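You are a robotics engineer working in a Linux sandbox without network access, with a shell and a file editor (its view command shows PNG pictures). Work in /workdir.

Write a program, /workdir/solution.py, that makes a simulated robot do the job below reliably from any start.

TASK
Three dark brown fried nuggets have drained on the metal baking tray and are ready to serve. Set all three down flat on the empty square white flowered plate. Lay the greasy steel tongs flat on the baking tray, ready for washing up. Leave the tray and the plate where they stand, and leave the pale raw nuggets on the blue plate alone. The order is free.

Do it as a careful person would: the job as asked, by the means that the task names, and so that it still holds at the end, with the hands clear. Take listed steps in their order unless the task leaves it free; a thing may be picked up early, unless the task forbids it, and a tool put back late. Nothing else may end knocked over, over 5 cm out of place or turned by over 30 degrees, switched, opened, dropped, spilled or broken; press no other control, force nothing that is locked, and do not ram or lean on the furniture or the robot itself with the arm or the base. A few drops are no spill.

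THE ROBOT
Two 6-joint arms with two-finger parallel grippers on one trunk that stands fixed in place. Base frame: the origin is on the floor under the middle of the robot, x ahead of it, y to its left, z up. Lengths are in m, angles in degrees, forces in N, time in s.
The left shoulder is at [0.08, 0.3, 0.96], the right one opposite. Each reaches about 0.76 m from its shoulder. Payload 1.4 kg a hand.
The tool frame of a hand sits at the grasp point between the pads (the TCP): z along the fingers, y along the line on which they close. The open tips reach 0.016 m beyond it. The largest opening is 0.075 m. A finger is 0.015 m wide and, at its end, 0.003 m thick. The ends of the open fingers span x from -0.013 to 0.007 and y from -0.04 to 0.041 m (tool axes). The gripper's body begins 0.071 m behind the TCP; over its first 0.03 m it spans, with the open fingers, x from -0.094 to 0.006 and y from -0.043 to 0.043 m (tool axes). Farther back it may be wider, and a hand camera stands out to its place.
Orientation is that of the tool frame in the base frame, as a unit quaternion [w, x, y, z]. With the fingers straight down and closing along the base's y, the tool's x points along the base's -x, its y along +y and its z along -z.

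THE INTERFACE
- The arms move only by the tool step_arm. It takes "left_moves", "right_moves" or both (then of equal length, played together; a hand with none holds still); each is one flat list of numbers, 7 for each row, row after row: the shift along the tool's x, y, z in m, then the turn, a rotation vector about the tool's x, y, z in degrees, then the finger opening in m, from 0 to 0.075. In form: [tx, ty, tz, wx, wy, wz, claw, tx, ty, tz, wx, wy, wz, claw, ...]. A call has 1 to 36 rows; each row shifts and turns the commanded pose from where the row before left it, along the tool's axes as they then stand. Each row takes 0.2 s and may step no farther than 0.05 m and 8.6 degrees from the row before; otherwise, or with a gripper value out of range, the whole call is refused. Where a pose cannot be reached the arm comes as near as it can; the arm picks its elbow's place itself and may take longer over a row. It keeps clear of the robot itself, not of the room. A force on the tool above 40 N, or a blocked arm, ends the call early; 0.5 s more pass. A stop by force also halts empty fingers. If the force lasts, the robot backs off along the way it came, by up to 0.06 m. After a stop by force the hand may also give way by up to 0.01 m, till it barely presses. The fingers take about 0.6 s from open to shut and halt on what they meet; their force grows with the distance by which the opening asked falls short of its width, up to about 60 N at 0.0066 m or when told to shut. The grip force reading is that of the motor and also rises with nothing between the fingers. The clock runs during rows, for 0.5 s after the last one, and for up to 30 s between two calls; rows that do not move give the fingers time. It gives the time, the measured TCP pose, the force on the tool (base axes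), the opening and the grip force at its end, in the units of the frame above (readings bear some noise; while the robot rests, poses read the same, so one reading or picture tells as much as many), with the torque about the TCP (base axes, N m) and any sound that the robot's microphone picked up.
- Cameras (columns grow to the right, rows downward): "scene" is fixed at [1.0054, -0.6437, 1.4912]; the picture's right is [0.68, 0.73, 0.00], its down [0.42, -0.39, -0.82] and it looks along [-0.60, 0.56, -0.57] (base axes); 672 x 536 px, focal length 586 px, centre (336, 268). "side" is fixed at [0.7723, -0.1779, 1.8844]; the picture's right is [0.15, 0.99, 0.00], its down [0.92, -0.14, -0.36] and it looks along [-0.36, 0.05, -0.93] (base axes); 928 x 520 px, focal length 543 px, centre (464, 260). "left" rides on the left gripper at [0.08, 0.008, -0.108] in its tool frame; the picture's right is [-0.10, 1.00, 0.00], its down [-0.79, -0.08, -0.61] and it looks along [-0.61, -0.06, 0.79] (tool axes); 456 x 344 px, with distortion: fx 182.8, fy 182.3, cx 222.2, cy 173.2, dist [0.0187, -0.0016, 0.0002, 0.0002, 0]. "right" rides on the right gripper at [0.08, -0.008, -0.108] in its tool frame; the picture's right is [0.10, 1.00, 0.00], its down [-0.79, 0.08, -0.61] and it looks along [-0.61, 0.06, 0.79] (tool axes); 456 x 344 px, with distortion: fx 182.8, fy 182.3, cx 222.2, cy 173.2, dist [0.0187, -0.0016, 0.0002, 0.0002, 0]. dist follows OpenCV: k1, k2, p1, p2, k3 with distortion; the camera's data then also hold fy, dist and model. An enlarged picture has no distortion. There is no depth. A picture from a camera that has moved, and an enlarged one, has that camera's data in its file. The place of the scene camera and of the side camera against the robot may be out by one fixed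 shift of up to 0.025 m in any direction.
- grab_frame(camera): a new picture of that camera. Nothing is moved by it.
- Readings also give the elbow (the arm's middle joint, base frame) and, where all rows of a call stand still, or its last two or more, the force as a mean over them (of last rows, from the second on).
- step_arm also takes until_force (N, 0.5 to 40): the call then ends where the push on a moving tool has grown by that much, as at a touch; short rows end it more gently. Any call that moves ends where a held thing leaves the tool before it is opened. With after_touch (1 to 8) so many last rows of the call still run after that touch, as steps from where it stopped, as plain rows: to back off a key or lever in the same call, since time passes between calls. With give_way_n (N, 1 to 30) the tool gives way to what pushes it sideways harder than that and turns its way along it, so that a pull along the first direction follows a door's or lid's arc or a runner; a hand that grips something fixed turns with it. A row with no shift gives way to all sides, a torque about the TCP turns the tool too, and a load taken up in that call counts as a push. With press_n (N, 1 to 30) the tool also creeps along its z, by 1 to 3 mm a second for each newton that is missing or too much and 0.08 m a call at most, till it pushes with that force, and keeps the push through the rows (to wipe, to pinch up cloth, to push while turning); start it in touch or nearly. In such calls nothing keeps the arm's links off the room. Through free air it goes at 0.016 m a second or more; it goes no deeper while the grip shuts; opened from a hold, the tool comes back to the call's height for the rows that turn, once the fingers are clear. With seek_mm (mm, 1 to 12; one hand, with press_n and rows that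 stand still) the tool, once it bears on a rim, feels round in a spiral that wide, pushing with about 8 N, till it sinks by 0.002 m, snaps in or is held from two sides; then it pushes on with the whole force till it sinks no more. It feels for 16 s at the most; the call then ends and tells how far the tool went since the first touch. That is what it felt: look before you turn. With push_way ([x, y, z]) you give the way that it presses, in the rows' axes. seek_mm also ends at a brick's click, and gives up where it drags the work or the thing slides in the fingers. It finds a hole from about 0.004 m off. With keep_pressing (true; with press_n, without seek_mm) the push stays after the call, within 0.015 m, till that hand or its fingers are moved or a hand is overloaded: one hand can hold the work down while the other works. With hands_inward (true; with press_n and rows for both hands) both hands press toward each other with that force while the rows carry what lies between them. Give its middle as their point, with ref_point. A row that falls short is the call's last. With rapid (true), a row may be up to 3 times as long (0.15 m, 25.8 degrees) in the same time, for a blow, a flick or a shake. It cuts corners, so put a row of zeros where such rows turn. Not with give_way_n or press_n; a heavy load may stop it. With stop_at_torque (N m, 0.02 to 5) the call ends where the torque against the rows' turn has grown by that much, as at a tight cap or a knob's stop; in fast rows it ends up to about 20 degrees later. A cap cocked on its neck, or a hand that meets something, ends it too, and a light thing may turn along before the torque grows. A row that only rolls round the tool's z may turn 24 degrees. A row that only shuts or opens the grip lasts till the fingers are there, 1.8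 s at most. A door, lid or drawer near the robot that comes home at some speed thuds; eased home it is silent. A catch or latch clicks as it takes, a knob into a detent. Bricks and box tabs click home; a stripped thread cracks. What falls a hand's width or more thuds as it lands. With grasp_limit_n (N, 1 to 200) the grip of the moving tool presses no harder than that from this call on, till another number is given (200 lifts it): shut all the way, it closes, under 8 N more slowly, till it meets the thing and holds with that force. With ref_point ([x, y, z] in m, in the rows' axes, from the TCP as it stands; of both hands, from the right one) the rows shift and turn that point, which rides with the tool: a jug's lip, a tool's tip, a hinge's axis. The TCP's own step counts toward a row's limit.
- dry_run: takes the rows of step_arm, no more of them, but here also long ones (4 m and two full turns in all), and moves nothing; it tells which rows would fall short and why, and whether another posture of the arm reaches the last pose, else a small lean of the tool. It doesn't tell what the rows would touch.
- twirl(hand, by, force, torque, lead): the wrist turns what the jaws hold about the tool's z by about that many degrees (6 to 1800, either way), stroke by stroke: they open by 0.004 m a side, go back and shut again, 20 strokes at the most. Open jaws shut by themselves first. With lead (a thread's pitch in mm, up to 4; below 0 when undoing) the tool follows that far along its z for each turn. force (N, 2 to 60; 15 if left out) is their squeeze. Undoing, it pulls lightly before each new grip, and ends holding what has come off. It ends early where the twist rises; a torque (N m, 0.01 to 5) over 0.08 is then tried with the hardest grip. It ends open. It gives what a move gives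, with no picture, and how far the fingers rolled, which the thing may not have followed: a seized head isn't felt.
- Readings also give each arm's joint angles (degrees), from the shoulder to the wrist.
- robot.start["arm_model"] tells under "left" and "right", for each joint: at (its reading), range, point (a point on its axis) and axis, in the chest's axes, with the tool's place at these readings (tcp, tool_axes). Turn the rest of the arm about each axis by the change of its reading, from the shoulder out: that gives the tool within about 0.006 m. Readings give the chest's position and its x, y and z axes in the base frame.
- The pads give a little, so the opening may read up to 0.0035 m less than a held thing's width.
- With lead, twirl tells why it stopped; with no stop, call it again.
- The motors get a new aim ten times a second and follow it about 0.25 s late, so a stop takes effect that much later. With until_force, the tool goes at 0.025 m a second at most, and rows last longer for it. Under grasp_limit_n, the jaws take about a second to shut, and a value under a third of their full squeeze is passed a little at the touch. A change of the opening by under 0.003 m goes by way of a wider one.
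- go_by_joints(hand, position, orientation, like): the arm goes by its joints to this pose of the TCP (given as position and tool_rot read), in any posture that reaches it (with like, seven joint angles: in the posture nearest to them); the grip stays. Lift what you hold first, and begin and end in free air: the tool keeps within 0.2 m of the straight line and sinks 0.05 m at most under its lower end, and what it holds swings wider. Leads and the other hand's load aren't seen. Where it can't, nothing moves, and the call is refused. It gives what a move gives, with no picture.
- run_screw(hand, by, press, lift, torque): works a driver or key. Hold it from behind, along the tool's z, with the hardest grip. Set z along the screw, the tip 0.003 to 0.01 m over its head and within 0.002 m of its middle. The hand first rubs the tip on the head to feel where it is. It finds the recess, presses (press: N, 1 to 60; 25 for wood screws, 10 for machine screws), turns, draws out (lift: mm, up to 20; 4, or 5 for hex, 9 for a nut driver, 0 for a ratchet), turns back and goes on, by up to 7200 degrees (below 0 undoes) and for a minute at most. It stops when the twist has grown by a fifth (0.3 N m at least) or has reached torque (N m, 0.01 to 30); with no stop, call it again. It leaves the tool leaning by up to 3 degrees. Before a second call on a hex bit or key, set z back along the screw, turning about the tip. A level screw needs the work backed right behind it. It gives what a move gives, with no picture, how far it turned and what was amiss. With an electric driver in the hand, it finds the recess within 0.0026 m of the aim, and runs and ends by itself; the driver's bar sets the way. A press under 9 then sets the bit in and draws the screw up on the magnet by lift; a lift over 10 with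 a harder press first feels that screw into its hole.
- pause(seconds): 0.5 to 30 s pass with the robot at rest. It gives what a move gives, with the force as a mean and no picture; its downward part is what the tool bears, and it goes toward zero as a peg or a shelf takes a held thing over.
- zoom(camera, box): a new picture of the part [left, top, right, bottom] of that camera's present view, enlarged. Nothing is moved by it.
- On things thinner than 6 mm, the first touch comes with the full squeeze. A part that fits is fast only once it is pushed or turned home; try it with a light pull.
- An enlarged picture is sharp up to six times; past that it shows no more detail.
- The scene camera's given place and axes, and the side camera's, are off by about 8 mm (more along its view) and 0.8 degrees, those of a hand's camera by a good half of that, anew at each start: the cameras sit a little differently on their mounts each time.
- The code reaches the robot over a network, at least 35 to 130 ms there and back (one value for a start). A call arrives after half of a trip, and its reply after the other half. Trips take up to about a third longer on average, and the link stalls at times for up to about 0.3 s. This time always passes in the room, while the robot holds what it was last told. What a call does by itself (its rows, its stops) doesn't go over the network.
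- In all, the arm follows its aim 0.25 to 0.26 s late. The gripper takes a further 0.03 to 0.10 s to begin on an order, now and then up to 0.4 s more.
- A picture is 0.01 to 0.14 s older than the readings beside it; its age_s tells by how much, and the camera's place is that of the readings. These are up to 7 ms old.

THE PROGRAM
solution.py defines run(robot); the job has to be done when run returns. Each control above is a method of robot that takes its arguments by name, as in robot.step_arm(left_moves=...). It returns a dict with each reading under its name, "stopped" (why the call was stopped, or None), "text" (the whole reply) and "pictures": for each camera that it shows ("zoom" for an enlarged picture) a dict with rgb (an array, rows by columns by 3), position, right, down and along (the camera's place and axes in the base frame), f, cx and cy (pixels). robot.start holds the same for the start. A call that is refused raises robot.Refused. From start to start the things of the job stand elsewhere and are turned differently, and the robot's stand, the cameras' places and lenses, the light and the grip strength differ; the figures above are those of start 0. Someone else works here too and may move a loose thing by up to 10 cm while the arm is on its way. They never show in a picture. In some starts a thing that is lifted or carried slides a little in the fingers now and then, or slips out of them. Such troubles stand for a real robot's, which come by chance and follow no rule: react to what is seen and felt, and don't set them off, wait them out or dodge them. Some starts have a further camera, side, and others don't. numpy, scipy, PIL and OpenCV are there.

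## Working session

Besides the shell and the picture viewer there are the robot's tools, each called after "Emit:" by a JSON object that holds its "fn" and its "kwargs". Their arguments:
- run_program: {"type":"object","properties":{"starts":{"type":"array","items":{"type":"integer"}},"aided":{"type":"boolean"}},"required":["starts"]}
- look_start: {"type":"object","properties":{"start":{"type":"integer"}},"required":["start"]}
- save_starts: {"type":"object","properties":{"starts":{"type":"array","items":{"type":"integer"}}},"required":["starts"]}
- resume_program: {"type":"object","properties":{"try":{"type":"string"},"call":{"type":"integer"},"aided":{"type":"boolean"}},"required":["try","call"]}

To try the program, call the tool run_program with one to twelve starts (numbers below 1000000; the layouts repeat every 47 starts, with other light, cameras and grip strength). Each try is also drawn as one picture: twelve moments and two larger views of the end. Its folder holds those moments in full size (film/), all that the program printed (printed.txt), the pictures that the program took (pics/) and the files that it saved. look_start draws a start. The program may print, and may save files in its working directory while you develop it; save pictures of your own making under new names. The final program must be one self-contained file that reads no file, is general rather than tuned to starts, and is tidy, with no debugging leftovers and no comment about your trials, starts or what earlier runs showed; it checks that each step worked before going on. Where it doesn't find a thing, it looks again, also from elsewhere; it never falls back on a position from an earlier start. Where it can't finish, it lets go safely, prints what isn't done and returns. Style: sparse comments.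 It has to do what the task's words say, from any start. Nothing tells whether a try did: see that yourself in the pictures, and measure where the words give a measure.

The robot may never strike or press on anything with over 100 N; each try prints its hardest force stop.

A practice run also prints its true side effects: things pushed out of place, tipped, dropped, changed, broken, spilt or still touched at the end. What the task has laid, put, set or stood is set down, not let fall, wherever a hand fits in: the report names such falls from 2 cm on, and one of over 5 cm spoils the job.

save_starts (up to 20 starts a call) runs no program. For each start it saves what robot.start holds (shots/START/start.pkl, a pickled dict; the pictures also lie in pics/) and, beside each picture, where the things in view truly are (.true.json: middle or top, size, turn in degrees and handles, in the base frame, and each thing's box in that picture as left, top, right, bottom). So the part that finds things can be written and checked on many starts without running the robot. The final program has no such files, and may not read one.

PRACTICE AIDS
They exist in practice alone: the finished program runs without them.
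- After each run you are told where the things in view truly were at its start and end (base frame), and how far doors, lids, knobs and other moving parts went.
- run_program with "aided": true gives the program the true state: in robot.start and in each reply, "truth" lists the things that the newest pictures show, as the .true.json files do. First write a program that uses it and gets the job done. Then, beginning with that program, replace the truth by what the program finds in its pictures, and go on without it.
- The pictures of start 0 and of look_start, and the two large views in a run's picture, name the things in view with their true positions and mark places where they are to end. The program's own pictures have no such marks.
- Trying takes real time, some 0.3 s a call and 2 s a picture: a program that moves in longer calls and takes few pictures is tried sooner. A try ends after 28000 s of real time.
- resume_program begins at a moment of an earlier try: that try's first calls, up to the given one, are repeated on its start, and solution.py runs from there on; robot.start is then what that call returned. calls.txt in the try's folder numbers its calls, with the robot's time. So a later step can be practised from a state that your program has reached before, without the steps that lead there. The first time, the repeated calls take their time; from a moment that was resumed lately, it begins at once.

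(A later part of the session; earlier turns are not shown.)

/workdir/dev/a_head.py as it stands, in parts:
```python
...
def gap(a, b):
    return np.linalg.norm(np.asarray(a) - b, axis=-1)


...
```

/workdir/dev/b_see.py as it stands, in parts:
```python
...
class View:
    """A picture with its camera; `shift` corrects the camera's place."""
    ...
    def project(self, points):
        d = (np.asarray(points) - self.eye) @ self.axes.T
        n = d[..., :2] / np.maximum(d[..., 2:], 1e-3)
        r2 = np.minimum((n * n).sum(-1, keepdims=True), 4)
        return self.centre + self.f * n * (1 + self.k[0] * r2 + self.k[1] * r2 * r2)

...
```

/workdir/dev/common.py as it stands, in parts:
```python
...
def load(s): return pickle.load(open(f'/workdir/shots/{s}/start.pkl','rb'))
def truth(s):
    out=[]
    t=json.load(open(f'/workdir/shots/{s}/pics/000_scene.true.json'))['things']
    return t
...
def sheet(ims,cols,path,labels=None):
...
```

Emit:
{"fn": "run_program", "kwargs": {"starts": [12,38,40], "aided": true}}

```text
start 12: the program ran to its end; ended at 482 s after 245 calls; force stops 0; side effects: none; picture: runs/012_start12/film.png
truly, at the start (base frame, m): fried chicken nugget middle [0.49, 0.07, 0.934], turned -90.0 degrees; nugget plate top [0.605, -0.16, 0.919], turned -90.0 degrees; fried chicken nugget middle [0.51, 0.17, 0.933], turned -90.0 degrees; fried chicken nugget middle [0.59, 0.1, 0.933], turned -90.0 degrees; tongs middle [0.729, 0.378, 0.928], turned 1.0 degrees; baking sheet top [0.6, 0.12, 0.918], turned 0.0 degrees; square flowered plate middle [0.605, -0.16, 0.929], turned -90.0 degrees; baking tray middle [0.6, 0.12, 0.923], turned 0.0 degrees; left cupboard door middle [0.522, 0.395, 0.513], turned to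 0.0 degrees (shut 0.0, open 108.0)
truly, at the end (base frame, m): fried chicken nugget middle [0.629, -0.112, 0.935], turned -132.0 degrees; nugget plate top [0.605, -0.161, 0.919], turned -90.0 degrees; fried chicken nugget middle [0.63, -0.192, 0.934], turned -15.0 degrees; fried chicken nugget middle [0.545, -0.147, 0.934], turned -136.0 degrees; tongs middle [0.599, 0.129, 0.932], turned 26.0 degrees; baking sheet top [0.605, 0.133, 0.918], turned 1.0 degrees; tea towel middle [0.599, 0.66, 0.917]
truly, parts that move: left cupboard door turns from 0 (shut) to 108 (open) degrees: 0 at the start, 0 to 0 on the way, 0 at the end; right cupboard door turns from 0 (shut) to 108 (open) degrees: 0 at the start, 0 to 0 on the way, 0 at the end; kitchen scale tare button slides from 0 (shut) to 2 (open) mm: -0 at the start, -0 to -0 on the way, -0 at the end
Looking again: the right hand was stopped: stopped in row 7 (right hand): the held thing left the tool; the commanded pose is now the measured one
Looking again: the fingers did not get hold of the nugget
Looking again: the nugget is not where it was
Looking again: the nugget is not where it was
Looking again: the nugget is not where it was
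Looking again: the fingers did not get hold of the nugget
True True

start 38: the program ran to its end; ended at 609 s after 360 calls; force stops 0; side effects: none; picture: runs/012_start38/film.png
truly, at the start (base frame, m): fried chicken nugget middle [0.54, -0.18, 0.934], turned -90.0 degrees; nugget plate top [0.655, -0.41, 0.919], turned -90.0 degrees; fried chicken nugget middle [0.56, -0.08, 0.933], turned -90.0 degrees; fried chicken nugget middle [0.64, -0.15, 0.933], turned -90.0 degrees; tongs middle [0.766, 0.139, 0.928], turned 24.0 degrees; baking sheet top [0.65, -0.13, 0.918], turned 0.0 degrees; tea towel middle [0.649, 0.41, 0.917]; square flowered plate middle [0.655, -0.41, 0.929], turned -90.0 degrees; baking tray middle [0.65, -0.13, 0.923], turned 0.0 degrees; kitchen scale tare button middle [0.819, 0.275, 0.933], slid to -0.0 (shut 0.0, open 0.002); left cupboard door middle [0.572, 0.145, 0.513], turned to 0.0 degrees (shut 0.0, open 108.0)
truly, at the end (base frame, m): fried chicken nugget middle [0.657, -0.445, 0.935], turned -176.0 degrees; nugget plate top [0.655, -0.41, 0.919], turned -90.0 degrees; fried chicken nugget middle [0.605, -0.382, 0.934], turned -151.0 degrees; fried chicken nugget middle [0.561, -0.194, 0.933], turned -177.0 degrees; tongs middle [0.654, -0.115, 0.932], turned -26.0 degrees; baking sheet top [0.651, -0.132, 0.918], turned 0.0 degrees; tea towel middle [0.649, 0.41, 0.917]; square flowered plate middle [0.655, -0.41, 0.929], turned -90.0 degrees
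truly, parts that move: kitchen scale tare button slides from 0 (shut) to 2 (open) mm: -0 at the start, -0 to -0 on the way, -0 at the end; left cupboard door turns from 0 (shut) to 108 (open) degrees: 0 at the start, 0 to 0 on the way, 0 at the end; right cupboard door turns from 0 (shut) to 108 (open) degrees: 0 at the start, 0 to 0 on the way, 0 at the end
False True

start 40: the program ran to its end; ended at 215 s after 113 calls; force stops 0; side effects: none; picture: runs/012_start40/film.png
truly, at the start (base frame, m): fried chicken nugget middle [0.49, -0.23, 0.934], turned -90.0 degrees; nugget plate top [0.605, -0.46, 0.919], turned -90.0 degrees; fried chicken nugget middle [0.51, -0.13, 0.933], turned -90.0 degrees; fried chicken nugget middle [0.59, -0.2, 0.933], turned -90.0 degrees; tongs middle [0.793, 0.063, 0.928], turned -175.0 degrees; baking sheet top [0.6, -0.18, 0.918], turned 0.0 degrees; tea towel middle [0.599, 0.36, 0.917]; baking tray middle [0.6, -0.18, 0.923], turned 0.0 degrees; square flowered plate middle [0.605, -0.46, 0.929], turned -90.0 degrees; kitchen scale tare button middle [0.769, 0.225, 0.933], slid to -0.0 (shut 0.0, open 0.002); right cupboard door middle [0.522, -0.361, 0.513], turned to 0.0 degrees (shut 0.0, open 108.0); trivet middle [0.64, 0.67, 0.923], turned -90.0 degrees; left cupboard door middle [0.522, 0.095, 0.513], turned to 0.0 degrees (shut 0.0, open 108.0)
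truly, at the end (base frame, m): fried chicken nugget middle [0.628, -0.502, 0.935], turned -67.0 degrees; nugget plate top [0.605, -0.46, 0.919], turned -90.0 degrees; fried chicken nugget middle [0.56, -0.445, 0.934], turned -167.0 degrees; fried chicken nugget middle [0.636, -0.412, 0.934], turned -151.0 degrees; tongs middle [0.602, -0.21, 0.932], turned 154.0 degrees; baking sheet top [0.6, -0.18, 0.918], turned 0.0 degrees; square flowered plate middle [0.605, -0.46, 0.929], turned -90.0 degrees; tea towel middle [0.599, 0.36, 0.917]; trivet middle [0.64, 0.67, 0.923], turned -90.0 degrees
truly, parts that move: kitchen scale tare button slides from 0 (shut) to 2 (open) mm: -0 at the start, -0 to -0 on the way, -0 at the end; right cupboard door turns from 0 (shut) to 108 (open) degrees: 0 at the start, 0 to 0 on the way, 0 at the end; left cupboard door turns from 0 (shut) to 108 (open) degrees: 0 at the start, 0 to 0 on the way, 0 at the end
True True
```

```bash
cd /workdir; grep -v -E "settled|view \[|on plate frame|SCENE|spy|\] width|\] plate" runs/012_start38/log.txt | cut -c1-200 | head -40; echo; grep -v -E "view \[|on plate frame|\] plate" runs/012_start12/log.txt | cut -c1-190 | head -120
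```

```text
[0 0s] lens left [-0.005  0.006  0.008] 0.51
[0 0s] lens right [-0.001  0.006  0.006] 0.712
[7 11s]    true [(array([-0.115,  0.23 ]), 0.934, -90.0, 0), (array([-0.095,  0.33 ]), 0.933, -90.0, 0), (array([-0.015,  0.26 ]), 0.933, -90.0, 0)]
[7 11s] PLAN right 1.988 pick [ 0.555 -0.169  0.942] [82.404 28.    -8.   ] skew -16 place [ 0.555 -0.179  0.942] [10. 28. -8.] grip at -0.0
[10 25s] seen [-0.007  0.   ] 0.872 lift 0.002 3
[24 49s]    true [(array([-0.113,  0.228]), 0.934, -163.0, 0), (array([-0.095,  0.33 ]), 0.933, -90.0, 0), (array([-0.015,  0.26 ]), 0.933, -90.0, 0)]
[24 49s] PLAN right 4.479 pick [ 0.55  -0.17   0.944] [ 25.523  44.    -12.   ] skew 0 place [ 0.663 -0.441  0.945] [ 10.  44. -12.] grip at 0.0
[28 59s] seen [ 0.    -0.007] 0.73 lift 0.003 3
[47 87s]    true [(array([ 0.002, -0.035]), 0.935, -176.0, 0), (array([-0.095,  0.33 ]), 0.933, -90.0, 0), (array([-0.015,  0.26 ]), 0.933, -90.0, 0)]
[47 87s] PLAN right 3.658 pick [ 0.569 -0.078  0.939] [75.816 44.    -4.   ] skew -16 place [ 0.609 -0.385  0.94 ] [30. 44. -4.] grip at -0.0
[50 98s] seen [-0.002 -0.001] 0.875 lift 0.005 2
[69 127s]    true [(array([ 0.002, -0.035]), 0.935, -176.0, 0), (array([-0.05 ,  0.028]), 0.934, -151.0, 0), (array([-0.015,  0.26 ]), 0.933, -90.0, 0)]
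[69 127s] PLAN right 6.653 pick [ 0.645 -0.146  0.944] [ 56.898  44.    -12.   ] skew -40 place [ 0.548 -0.086  0.944] [-10.  44. -12.] grip at -0.001
[72 137s] seen [-0.001 -0.001] 0.839 lift 0.007 1
[91 167s]    true [(array([ 0.002, -0.035]), 0.935, -176.0, 0), (array([-0.05 ,  0.028]), 0.934, -151.0, 0), (array([-0.117,  0.321]), 0.933, 171.0, 0)]
[91 167s] PLAN right 0.628 pick [ 0.545 -0.088  0.937] [-1.866 32.     0.   ] skew 0 place [ 0.586 -0.189  0.937] [10. 32.  0.] grip at 0.0
[94 177s] seen [ 0.002 -0.   ] 0.949 lift -0.004 1
[114 205s]    true [(array([ 0.002, -0.035]), 0.935, -176.0, 0), (array([-0.05 ,  0.028]), 0.934, -151.0, 0), (array([-0.075,  0.22 ]), 0.933, -177.0, 0)]
[114 205s] PLAN right 0.619 pick [ 0.589 -0.189  0.937] [10.05 32.    0.  ] skew 0 place [ 0.588 -0.189  0.937] [10. 32.  0.] grip at 0.0
[117 214s] seen [ 0.002 -0.   ] 0.933 lift -0.004 1
[137 242s]    true [(array([ 0.002, -0.035]), 0.935, -176.0, 0), (array([-0.05 ,  0.028]), 0.934, -151.0, 0), (array([-0.075,  0.219]), 0.933, -177.0, 0)]
[137 242s] PLAN right 0.62 pick [ 0.591 -0.19   0.937] [10.133 32.     0.   ] skew 0 place [ 0.571 -0.19   0.937] [10. 32.  0.] grip at 0.0
[140 251s] seen [0.001 0.   ] 0.932 lift -0.005 1
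[161 280s]    true [(array([ 0.002, -0.035]), 0.935, -176.0, 0), (array([-0.05 ,  0.028]), 0.934, -151.0, 0), (array([-0.095,  0.217]), 0.933, -177.0, 0)]
[161 280s] PLAN right 0.418 pick [ 0.573 -0.191  0.937] [ 9.046 28.     0.   ] skew 0 place [ 0.572 -0.19   0.937] [10. 28.  0.] grip at 0.0
[164 288s] seen [-0.002  0.   ] 0.916 lift -0.005 2
[185 317s]    true [(array([ 0.002, -0.035]), 0.935, -176.0, 0), (array([-0.05 ,  0.028]), 0.934, -151.0, 0), (array([-0.096,  0.217]), 0.933, -176.0, 0)]
[185 317s] PLAN right 0.416 pick [ 0.569 -0.191  0.937] [10.801 28.     0.   ] skew 0 place [ 0.571 -0.19   0.937] [10. 28.  0.] grip at 0.0
[188 326s] seen [0.001 0.   ] 0.913 lift -0.005 2
[207 353s]    true [(array([ 0.002, -0.035]), 0.935, -176.0, 0), (array([-0.05 ,  0.028]), 0.934, -151.0, 0), (array([-0.094,  0.216]), 0.933, -178.0, 0)]
[207 353s] PLAN right 0.416 pick [ 0.572 -0.191  0.937] [ 9.184 28.     0.   ] skew 0 place [ 0.571 -0.19   0.937] [10. 28.  0.] grip at 0.0
[210 362s] seen [-0.001 -0.   ] 0.908 lift -0.005 2
[231 391s]    true [(array([ 0.002, -0.035]), 0.935, -176.0, 0), (array([-0.05 ,  0.028]), 0.934, -151.0, 0), (array([-0.096,  0.216]), 0.933, -177.0, 0)]
[231 391s] PLAN right 0.415 pick [ 0.57  -0.192  0.937] [10.53 28.    0.  ] skew 0 place [ 0.571 -0.191  0.937] [10. 28.  0.] grip at 0.0
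[234 401s] seen [-0.  0.] 0.925 lift -0.004 1
[253 427s]    true [(array([ 0.002, -0.035]), 0.935, -176.0, 0), (array([-0.05 ,  0.028]), 0.934, -151.0, 0), (array([-0.094,  0.215]), 0.933, -178.0, 0)]
[253 427s] PLAN right 0.416 pick [ 0.572 -0.193  0.937] [ 7.707 28.     0.   ] skew 0 place [ 0.571 -0.191  0.937] [10. 28.  0.] grip at 0.0
[256 436s] seen [ 0.001 -0.   ] 0.903 lift -0.005 2
[277 464s]    true [(array([ 0.002, -0.035]), 0.935, -176.0, 0), (array([-0.05 ,  0.028]), 0.934, -151.0, 0), (array([-0.096,  0.215]), 0.933, -177.0, 0)]
[277 464s] PLAN right 0.415 pick [ 0.57  -0.193  0.937] [10.106 28.     0.   ] skew 0 place [ 0.572 -0.191  0.937] [10. 28.  0.] grip at 0.0

[0 0s] lens left [-0.002 -0.001  0.002] 0.659
[0 0s] lens right [-0.005  0.002  0.006] 0.612
[7 11s] SCENE tray [0.583 0.11 ] 0.02 0.58 plate [ 0.588 -0.169] 0.024 0.681 offset [ 0.     0.    -0.007]
[7 11s] PLAN right 2.06 pick [0.474 0.062 0.939] [89.267 40.    -4.   ] skew -8 place [ 0.62  -0.125  0.94 ] [30. 40. -4.] grip at -0.0
[9 25s]   settled 1 [-0.304  0.421 -2.198] [ 0.216 -0.341  0.227] aim [-3.304  1.721 -2.898]
[10 25s] seen [0.014 0.019] 0.698 lift 0.006 3
[10 25s] PLAN right 2.797 pick [0.487 0.08  0.942] [81.267 44.    -8.   ] skew -16 place [ 0.634 -0.106  0.943] [40. 44. -8.] grip at -0.0
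[13 30s]   settled 2 [-0.027 -0.35  -1.307] [ 0.099 -0.024  0.183] aim [-0.753  0.2   12.085]
[14 30s] seen [ 0.    -0.001] 0.675 lift 0.007 3
[15 32s]   settled 0 [ 1.067 -0.139 -1.487] [ 0.333 -0.064  0.094] aim [-0.78  -0.151 10.778]
[17 35s]   settled 1 [ 0.857  0.363 -0.987] [-0.236 -0.359  0.132] aim [-0.156 -0.326 -1.896]
[18 35s]   spy down true - read TCP [  3.   -8.9 -14.5] yaw -90.0 tilt 0 z [0.918, 0.95]
[19 39s] width 0.045
[20 41s]   settled 0 [ 1.357  2.663 -0.087] [-0.197 -0.011 -0.319] aim [0. 0. 0.]
[21 41s]   spy up true - read TCP [ -0.5  -8.6 -11.6] yaw -90.0 tilt 1 z [0.961, 0.995]
[22 43s]   settled 0 [ 1.264  0.314 -1.427] [-0.474 -0.066  0.23 ] aim [ 0. -0.  0.]
[23 43s] width 0.045
[24 43s]   spy over true - read TCP [-6.4 -4.7 -9.3] yaw -131.0 tilt 0 z [0.968, 1.0]
[27 48s]   settled 1 [ 0.064 -0.186  3.573] [-0.048  0.13  -0.153] aim [-1.907 -1.359  5.819]
[31 57s] SCENE tray [0.598 0.127] -0.037 0.581 plate [ 0.602 -0.151] -0.206 0.668 offset [ 0.015  0.018 -0.006]
[31 57s] PLAN left 1.702 pick [0.509 0.177 0.942] [75.624 16.    -8.   ] skew -16 place [0.487 0.068 0.942] [30. 16. -8.] grip at -0.0
[33 67s]   settled 1 [-2.109 -1.006 -0.107] [-0.293 -0.061 -0.255] aim [ 1.191 -0.906 -3.007]
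[34 67s] seen [ 0.012 -0.006] 0.944 lift -0.001 2
[34 67s] PLAN left 2.224 pick [0.522 0.17  0.937] [-80.376  32.      0.   ] skew 8 place [0.5   0.061 0.937] [20. 32.  0.] grip at 0.0
[36 78s]   settled 1 [ 0.493 -0.506  1.3  ] [0.143 0.057 0.183] aim [-0.607  1.294 -3.1  ]
[37 78s] seen [-0.011 -0.007] 0.867 lift -0.001 2
[37 78s] PLAN left 1.664 pick [0.51  0.164 0.937] [-80.376  28.      0.   ] skew 8 place [0.489 0.054 0.937] [20. 28.  0.] grip at 0.0
[39 82s]   settled 1 [ 0.897 -0.196  0.   ] [-0.157  0.349  0.319] aim [-3.403 -0.196  7.1  ]
[40 82s] seen [-0.001  0.   ] 0.904 lift 0.002 2
[41 84s]   settled 0 [ 1.916 -0.449 -1.42 ] [-0.095  0.234 -0.105] aim [-2.507 -0.393  7.1  ]
[42 86s]   settled 0 [ 0.616 -0.149 -1.72 ] [-0.116  0.306 -0.19 ] aim [-0.591 -0.842  5.68 ]
[43 86s]   spy down true - read TCP [ 0.7  6.1 -7. ] yaw -90.0 tilt 0 z [0.918, 0.948]
[44 90s] width 0.046
[45 91s]   settled 0 [ 0.716 -0.349 -0.02 ] [-0.134  0.221 -0.262] aim [0. 0. 0.]
[46 91s]   spy up true - read TCP [ 2.8  5.9 -5.3] yaw -89.0 tilt 0 z [0.96, 0.99]
[47 96s]   settled 0 [-0.104 -0.259 -0.975] [0.225 0.07  0.173] aim [0. 0. 0.]
[47 96s] width 0.046
[48 96s]   spy over true - read TCP [-6.3  6.5 -7.2] yaw 11.0 tilt 4 z [0.958, 0.992]
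[51 100s]   settled 1 [ 0.396 -0.659 -3.275] [-0.149 -0.427  0.232] aim [ 1.887 -0.877 -8.526]
[56 109s] SCENE tray [0.598 0.114] 0.101 0.592 plate [ 0.603 -0.163] 0.168 0.658 offset [ 0.015  0.005 -0.007]
[56 109s] PLAN right 1.218 pick [0.481 0.058 0.937] [14.35 40.    0.  ] skew 0 place [ 0.636 -0.207  0.938] [10. 40.  0.] grip at 0.0
[58 120s]   settled 1 [-0.253 -0.106 -1.1  ] [-0.114 -0.204 -0.088] aim [-1.053  2.294 -3.8  ]
[59 120s] seen [0.01  0.014] 0.759 lift -0.003 3
[59 120s] PLAN right 2.035 pick [0.492 0.072 0.937] [14.35 40.    0.  ] skew 0 place [ 0.635 -0.193  0.938] [10. 40.  0.] grip at 0.0
[61 124s]   settled 1 [ 0.349  0.05  -0.7  ] [-0.226 -0.093 -0.063] aim [-1.851  2.05  -4.9  ]
[62 124s] seen [-0.001 -0.001] 0.763 lift -0.004 3
[64 128s]   settled 1 [-0.43  -1.163  0.22 ] [ 0.285 -0.192  0.008] aim [-0.731  1.338  7.92 ]
[67 132s]   settled 1 [-0.83  -1.663 -6.58 ] [-0.054 -0.728 -0.17 ] aim [-2.42  -0.749 -6.62 ]
[68 132s]   spy down true - read TCP [ -9.6 -11.1  -7.7] yaw 11.0 tilt 0 z [0.918, 0.948]
[69 136s] width 0.048
[70 138s]   settled 0 [ 0.27  -0.263 -2.48 ] [-0.332 -0.088 -0.024] aim [0. 0. 0.]
[71 138s]   spy up true - read TCP [-13.5  -6.7  -8.6] yaw 16.0 tilt 1 z [0.955, 0.986]
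[72 139s]   STOPPED stopped in row 7 (right hand): the held thing left the tool; the commanded pose is now the measured one []
[76 146s]   settled 1 [-2.53  -2.363 -5.38 ] [ 0.146 -1.142 -0.564] aim [ -6.089  -5.388 -12.   ]
[78 150s] PRINT Looking again: the right hand was stopped: stopped in row 7 (right hand): the held thing left the tool; the commanded pose is now the measured one
[81 156s] SCENE tray [0.608 0.128] -0.013 0.581 plate [ 0.613 -0.152] -0.015 0.667 offset [ 0.025  0.017 -0.008]
[81 156s] PLAN right 2.341 pick [0.543 0.021 0.939] [11.525 40.     4.   ] skew -8 place [ 0.635 -0.196  0.94 ] [ 0. 40.  4.] grip at -0.0
[83 166s]   settled 1 [ 0.754 -0.427  0.402] [ 0.048  0.208 -0.044] aim [-1.346  0.673 -4.198]
[84 166s] seen [0.006 0.001] 0.681 lift -0.004 3
[85 168s]   settled 0 [ 0.616 -1.12  -2.478] [-0.06   0.101  0.008] aim [-0.593  0.245 -3.796]
[86 170s]   settled 0 [-1.275 -0.801 -1.878] [-0.111 -0.272 -0.062] aim [ 0.024 -0.874 -6.274]
[87 170s]   spy down true - read TCP [-17.   -9.5  -0.3] yaw 18.0 tilt 37 z [0.91, 0.966]
[88 177s] width 0.034
[90 181s] PRINT Looking again: the fingers did not get hold of the nugget
[93 187s] SCENE tray [0.615 0.137] 0.277 0.574 plate [ 0.619 -0.151] 0.089 0.667 offset [ 0.031  0.018 -0.006]
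[93 187s] PLAN right 2.519 pick [0.55  0.025 0.939] [ 5.162 44.     4.   ] skew 8 place [ 0.652 -0.195  0.94 ] [-10.  44.   4.] grip at 0.0
[94 196s]   settled 0 [-0.846  0.068 -2.698] [ 0.38  -0.334 -0.742] aim [0. 0. 0.]
[95 196s] seen [-0.001  0.005] 0.498 lift -0.003 2
[95 196s] PRINT Looking again: the nugget is not where it was
[98 203s] SCENE tray [0.615 0.138] 0.127 0.585 plate [ 0.619 -0.15 ] 0.176 0.669 offset [ 0.031  0.018 -0.007]
[98 203s] PLAN right 2.516 pick [0.55  0.025 0.939] [ 5.407 44.     4.   ] skew 8 place [ 0.652 -0.195  0.94 ] [-10.  44.   4.] grip at 0.0
[100 213s]   settled 1 [ 0.163 -1.118 -0.398] [-0.084 -0.076 -0.089] aim [-0.937 -0.918 -3.798]
[101 213s] seen [0.004 0.005] 0.483 lift -0.006 2
[101 213s] PRINT Looking again: the nugget is not where it was
[104 220s] SCENE tray [0.615 0.138] 0.184 0.574 plate [ 0.619 -0.151] 0.097 0.667 offset [ 0.031  0.018 -0.006]
[104 220s] PLAN right 2.518 pick [0.55  0.025 0.939] [ 5.33 44.    4.  ] skew 8 place [ 0.652 -0.195  0.94 ] [-10.  44.   4.] grip at 0.0
[105 229s]   settled 0 [ 0.136  0.584 -2.498] [ 0.132 -0.194 -0.573] aim [0. 0. 0.]
[106 229s] seen [ 0.011 -0.006] 0.5 lift 0.002 2
[106 229s] PRINT Looking again: the nugget is not where it was
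[109 236s] SCENE tray [0.615 0.138] 0.101 0.584 plate [ 0.619 -0.151] 0.041 0.666 offset [ 0.031  0.018 -0.008]
[109 236s] PLAN right 2.602 pick [0.55  0.024 0.942] [-2.668 44.     8.   ] skew 0 place [ 0.651 -0.185  0.943] [-10.  44.   8.] grip at -0.0
[111 246s]   settled 1 [-0.071 -1.07  -1.807] [-0.167 -0.15  -0.197] aim [-0.171 -2.67  -1.907]
[112 246s] seen [ 0.027 -0.005] 0.52 lift -0.008 3
[112 246s] PLAN right 2.95 pick [0.577 0.02  0.942] [ 5.332 44.     8.   ] skew 8 place [ 0.646 -0.201  0.943] [10. 44.  8.] grip at 0.0
[114 250s]   settled 1 [-0.166 -1.734 -0.307] [ 0.075  0.011 -0.404] aim [ 0.434 -2.834 -3.307]
[115 250s] seen [-0.002 -0.001] 0.523 lift -0.006 3
[117 254s]   settled 1 [-1.091  1.818  1.953] [-0.222  0.013  0.086] aim [ 2.178 -3.951 10.638]
[120 257s]   settled 1 [-1.557 -0.864 -3.647] [ 0.174 -0.704 -0.306] aim [-2.927 -2.862  2.596]
[121 257s]   spy down true - read TCP [-42.1  -1.6  -1.6] yaw -4.0 tilt 53 z [0.909, 0.969]
[122 264s] width 0.011
[124 268s] PRINT Looking again: the fingers did not get hold of the nugget
[126 273s] SCENE tray [0.64  0.136] 0.452 0.589 plate [ 0.645 -0.158] 0.093 0.665 offset [ 0.056  0.012 -0.006]
[126 273s] PLAN right 4.335 pick [0.571 0.033 0.942] [ 8.64 44.    8.  ] skew 16 place [ 0.645 -0.203  0.943] [10. 44.  8.] grip at 0.0
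[128 283s]   settled 1 [0.76  0.21  2.493] [-0.211  0.217  0.154] aim [-1.74  -0.29  -3.407]
[129 283s] seen [-0.031  0.003] 0.693 lift 0.003 3
[129 283s] PLAN right 3.411 pick [0.54  0.037 0.939] [16.64 44.   -4.  ] skew 24 place [ 0.647 -0.199  0.94 ] [ 0. 44. -4.] grip at -0.0
[131 287s]   settled 1 [ 0.312 -0.638 -1.398] [-0.029 -0.251 -0.054] aim [-0.888 -2.838 11.602]
[132 287s] seen [0.001 0.004] 0.794 lift -0.001 3
[133 289s]   settled 0 [ 0.815  0.253 -0.018] [-0.098  0.026  0.056] aim [-0.577 -3.476 10.204]
[136 293s]   settled 1 [ -2.225  -1.223 -10.318] [-0.077 -1.249 -0.123] aim [ -5.712  -6.168 -12.   ]
[137 293s]   spy down true - read TCP [-12.9 -11.  -13.5] yaw -8.0 tilt 17 z [0.912, 0.958]
[138 297s] width 0.044
[139 299s]   settled 0 [ 1.375 -1.823 -1.618] [-0.318  0.06  -0.485] aim [0. 0. 0.]
[140 299s]   spy up true - read TCP [-14.3  -4.6  -8.8] yaw 0.0 tilt 0 z [0.957, 0.988]
[142 303s]   settled 1 [ 0.032 -0.691 -0.748] [ 0.011  0.056 -0.297] aim [ 0.532 -4.091  2.052]
[143 303s] width 0.044
[144 303s]   spy over true - read TCP [-18.9   4.6  -9.3] yaw -15.0 tilt 3 z [0.956, 0.991]
[147 307s]   settled 1 [-1.068  0.609 -3.748] [ 0.162 -0.566  0.02 ] aim [-6.973 -6.266 -6.591]
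[152 316s] SCENE tray [0.611 0.143] 0.45 0.603 plate [ 0.615 -0.152] -0.144 0.668 offset [ 0.026  0.018 -0.007]
[152 316s] PLAN left 4.001 pick [0.601 0.123 0.939] [-67.23  44.     4.  ] skew 16 place [0.501 0.082 0.939] [-100.   44.    4.] grip at 0.0
[156 329s]   settled 3 [0.694 0.847 1.102] [0.107 0.165 0.316] aim [-1.019 -1.758  4.706]
[157 329s] seen [-0.007 -0.02 ] 0.863 lift -0.0 1
[157 329s] PLAN left 2.95 pick [0.594 0.103 0.939] [-67.23  44.     4.  ] skew 16 place [0.494 0.062 0.939] [-100.   44.    4.] grip at 0.0
[162 335s]   settled 3 [ 1.103  0.591 -6.598] [ 0.107 -0.272 -0.411] aim [-0.589 -1.835  4.108]
[163 335s] seen [-0.003  0.003] 0.928 lift 0.002 1
[165 339s]   settled 1 [-0.393  0.264  0.922] [0.105 0.1   0.143] aim [ 0.721  1.32  10.132]
[168 342s]   settled 1 [ 1.612 -1.278 -4.178] [ 0.021 -0.234 -0.204] aim [-0.647  3.628  0.098]
[169 342s]   spy down true - read TCP [  1.8   5.8 -12.4] yaw -90.0 tilt 0 z [0.918, 0.948]
[170 346s] width 0.045
[171 348s]   settled 0 [ 1.012 -0.978  1.222] [-0.081  0.218 -0.156] aim [0. 0. 0.]
```

```bash
cd /workdir/dev; cat > t9.py <<'E'
from t4 import *
import os
d,lo,hi=os.environ['R'].split()[:3];lo,hi=int(lo),int(hi);tags=os.environ['R'].split()[3:]
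K=[k for k in pickle.load(open(f'../runs/{d}/kept.pkl','rb')) if lo<=k['call']<=hi and (not tags or (k['tag'] or 'look') in tags)]
ims=[]
for k in K:
    im=k['pic']['rgb']
    if k['tag'] in('side','scene'):
        T=truth(int(d.split('start')[1])%47);c=(np.array(get(T,'baking tray')[0]['centre'])+get(T,'square flowered plate')[0]['centre'])/2
        v=View(k['pic']);u=v.project(c);h=v.f[0]/gap(v.eye,c)*.3*np.array([1,.755]);H,W=im.shape[:2];h=np.minimum(h,[W/2,H/2]);u=np.clip(u,h,[W,H]-h);a,b=(u-h).astype(int),(u+h).astype(int);im=im[a[1]:b[1],a[0]:b[0]]
    ims.append(cv2.resize(im,(456,344),interpolation=cv2.INTER_AREA))
sheet(ims[:16],4 if len(ims)>6 else 3,'../view/a.png',[f"{k['call']} {k['tag']}" for k in K])
E
R="012_start12 71 140 side look down up" python3 t9.py; cat ev2.out
```

```text
5 side [-0.02   0.    -0.795  0.536] vis 1.00 [[-0.02, 0.0, -0.8, 0.54], [-0.02, 0.01, 2.43, 0.47], [-0.02, 0.01, -4.43, 0.46], [-0.0, -0.0, 171.46, 0.3]]
20 side [  0.245  -0.262 -12.949   0.443] vis 1.00 [[-0.03, 0.0, -0.26, 0.42], [0.25, -0.24, -2.55, 0.4], [-0.03, 0.0, 2.23, 0.42], [0.24, -0.26, -12.95, 0.44]]
24 scene [-0.06  -0.001  0.778  0.398] vis 0.75 [[-0.06, -0.0, 0.78, 0.4], [-0.07, -0.02, 178.36, 0.16], [-0.08, -0.0, -173.11, 0.18], [-0.03, 0.0, -2.7, 0.37]]
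28 scene [ -0.339   0.207 170.978   0.472] vis 1.00 [[-0.23, 0.19, -6.71, 0.28], [-0.34, 0.19, 176.99, 0.39], [-0.34, 0.21, 170.98, 0.47], [-0.04, 0.03, 6.47, 0.01]]
46 scene [ 0.28  -0.222 -9.204  0.423] vis 1.00 [[0.0, 0.0, -0.38, 0.42], [0.28, -0.22, -9.2, 0.42], [0.27, -0.24, -18.99, 0.35], [0.2, -0.21, 160.54, 0.26]]
50 side [-0.023 -0.001 -0.078  0.508] vis 1.00 [[-0.02, -0.0, -0.08, 0.51], [-0.02, 0.0, 2.44, 0.47], [-0.38, 0.17, -165.98, 0.43], [-0.31, 0.18, -164.31, 0.11]]
52 side [-0.021 -0.002  2.278  0.496] vis 1.00 [[-0.0, -0.0, 1.19, 0.49], [-0.34, 0.16, -169.65, 0.4], [-0.33, 0.17, -169.61, 0.31], [-0.02, -0.0, 2.28, 0.5]]
113
[[-0.009 -0.008 -2.12   0.4    0.7    2.15   3.517]
 [-0.005 -0.004 -1.425  0.468  0.98   2.288  3.741]
 [-0.001 -0.    -0.217  0.582  1.     3.008  5.105]
 [ 0.003  0.002  1.398  0.652  1.     7.269  9.671]
 [ 0.004  0.005  2.36   0.666  1.    10.766 12.032]]
```

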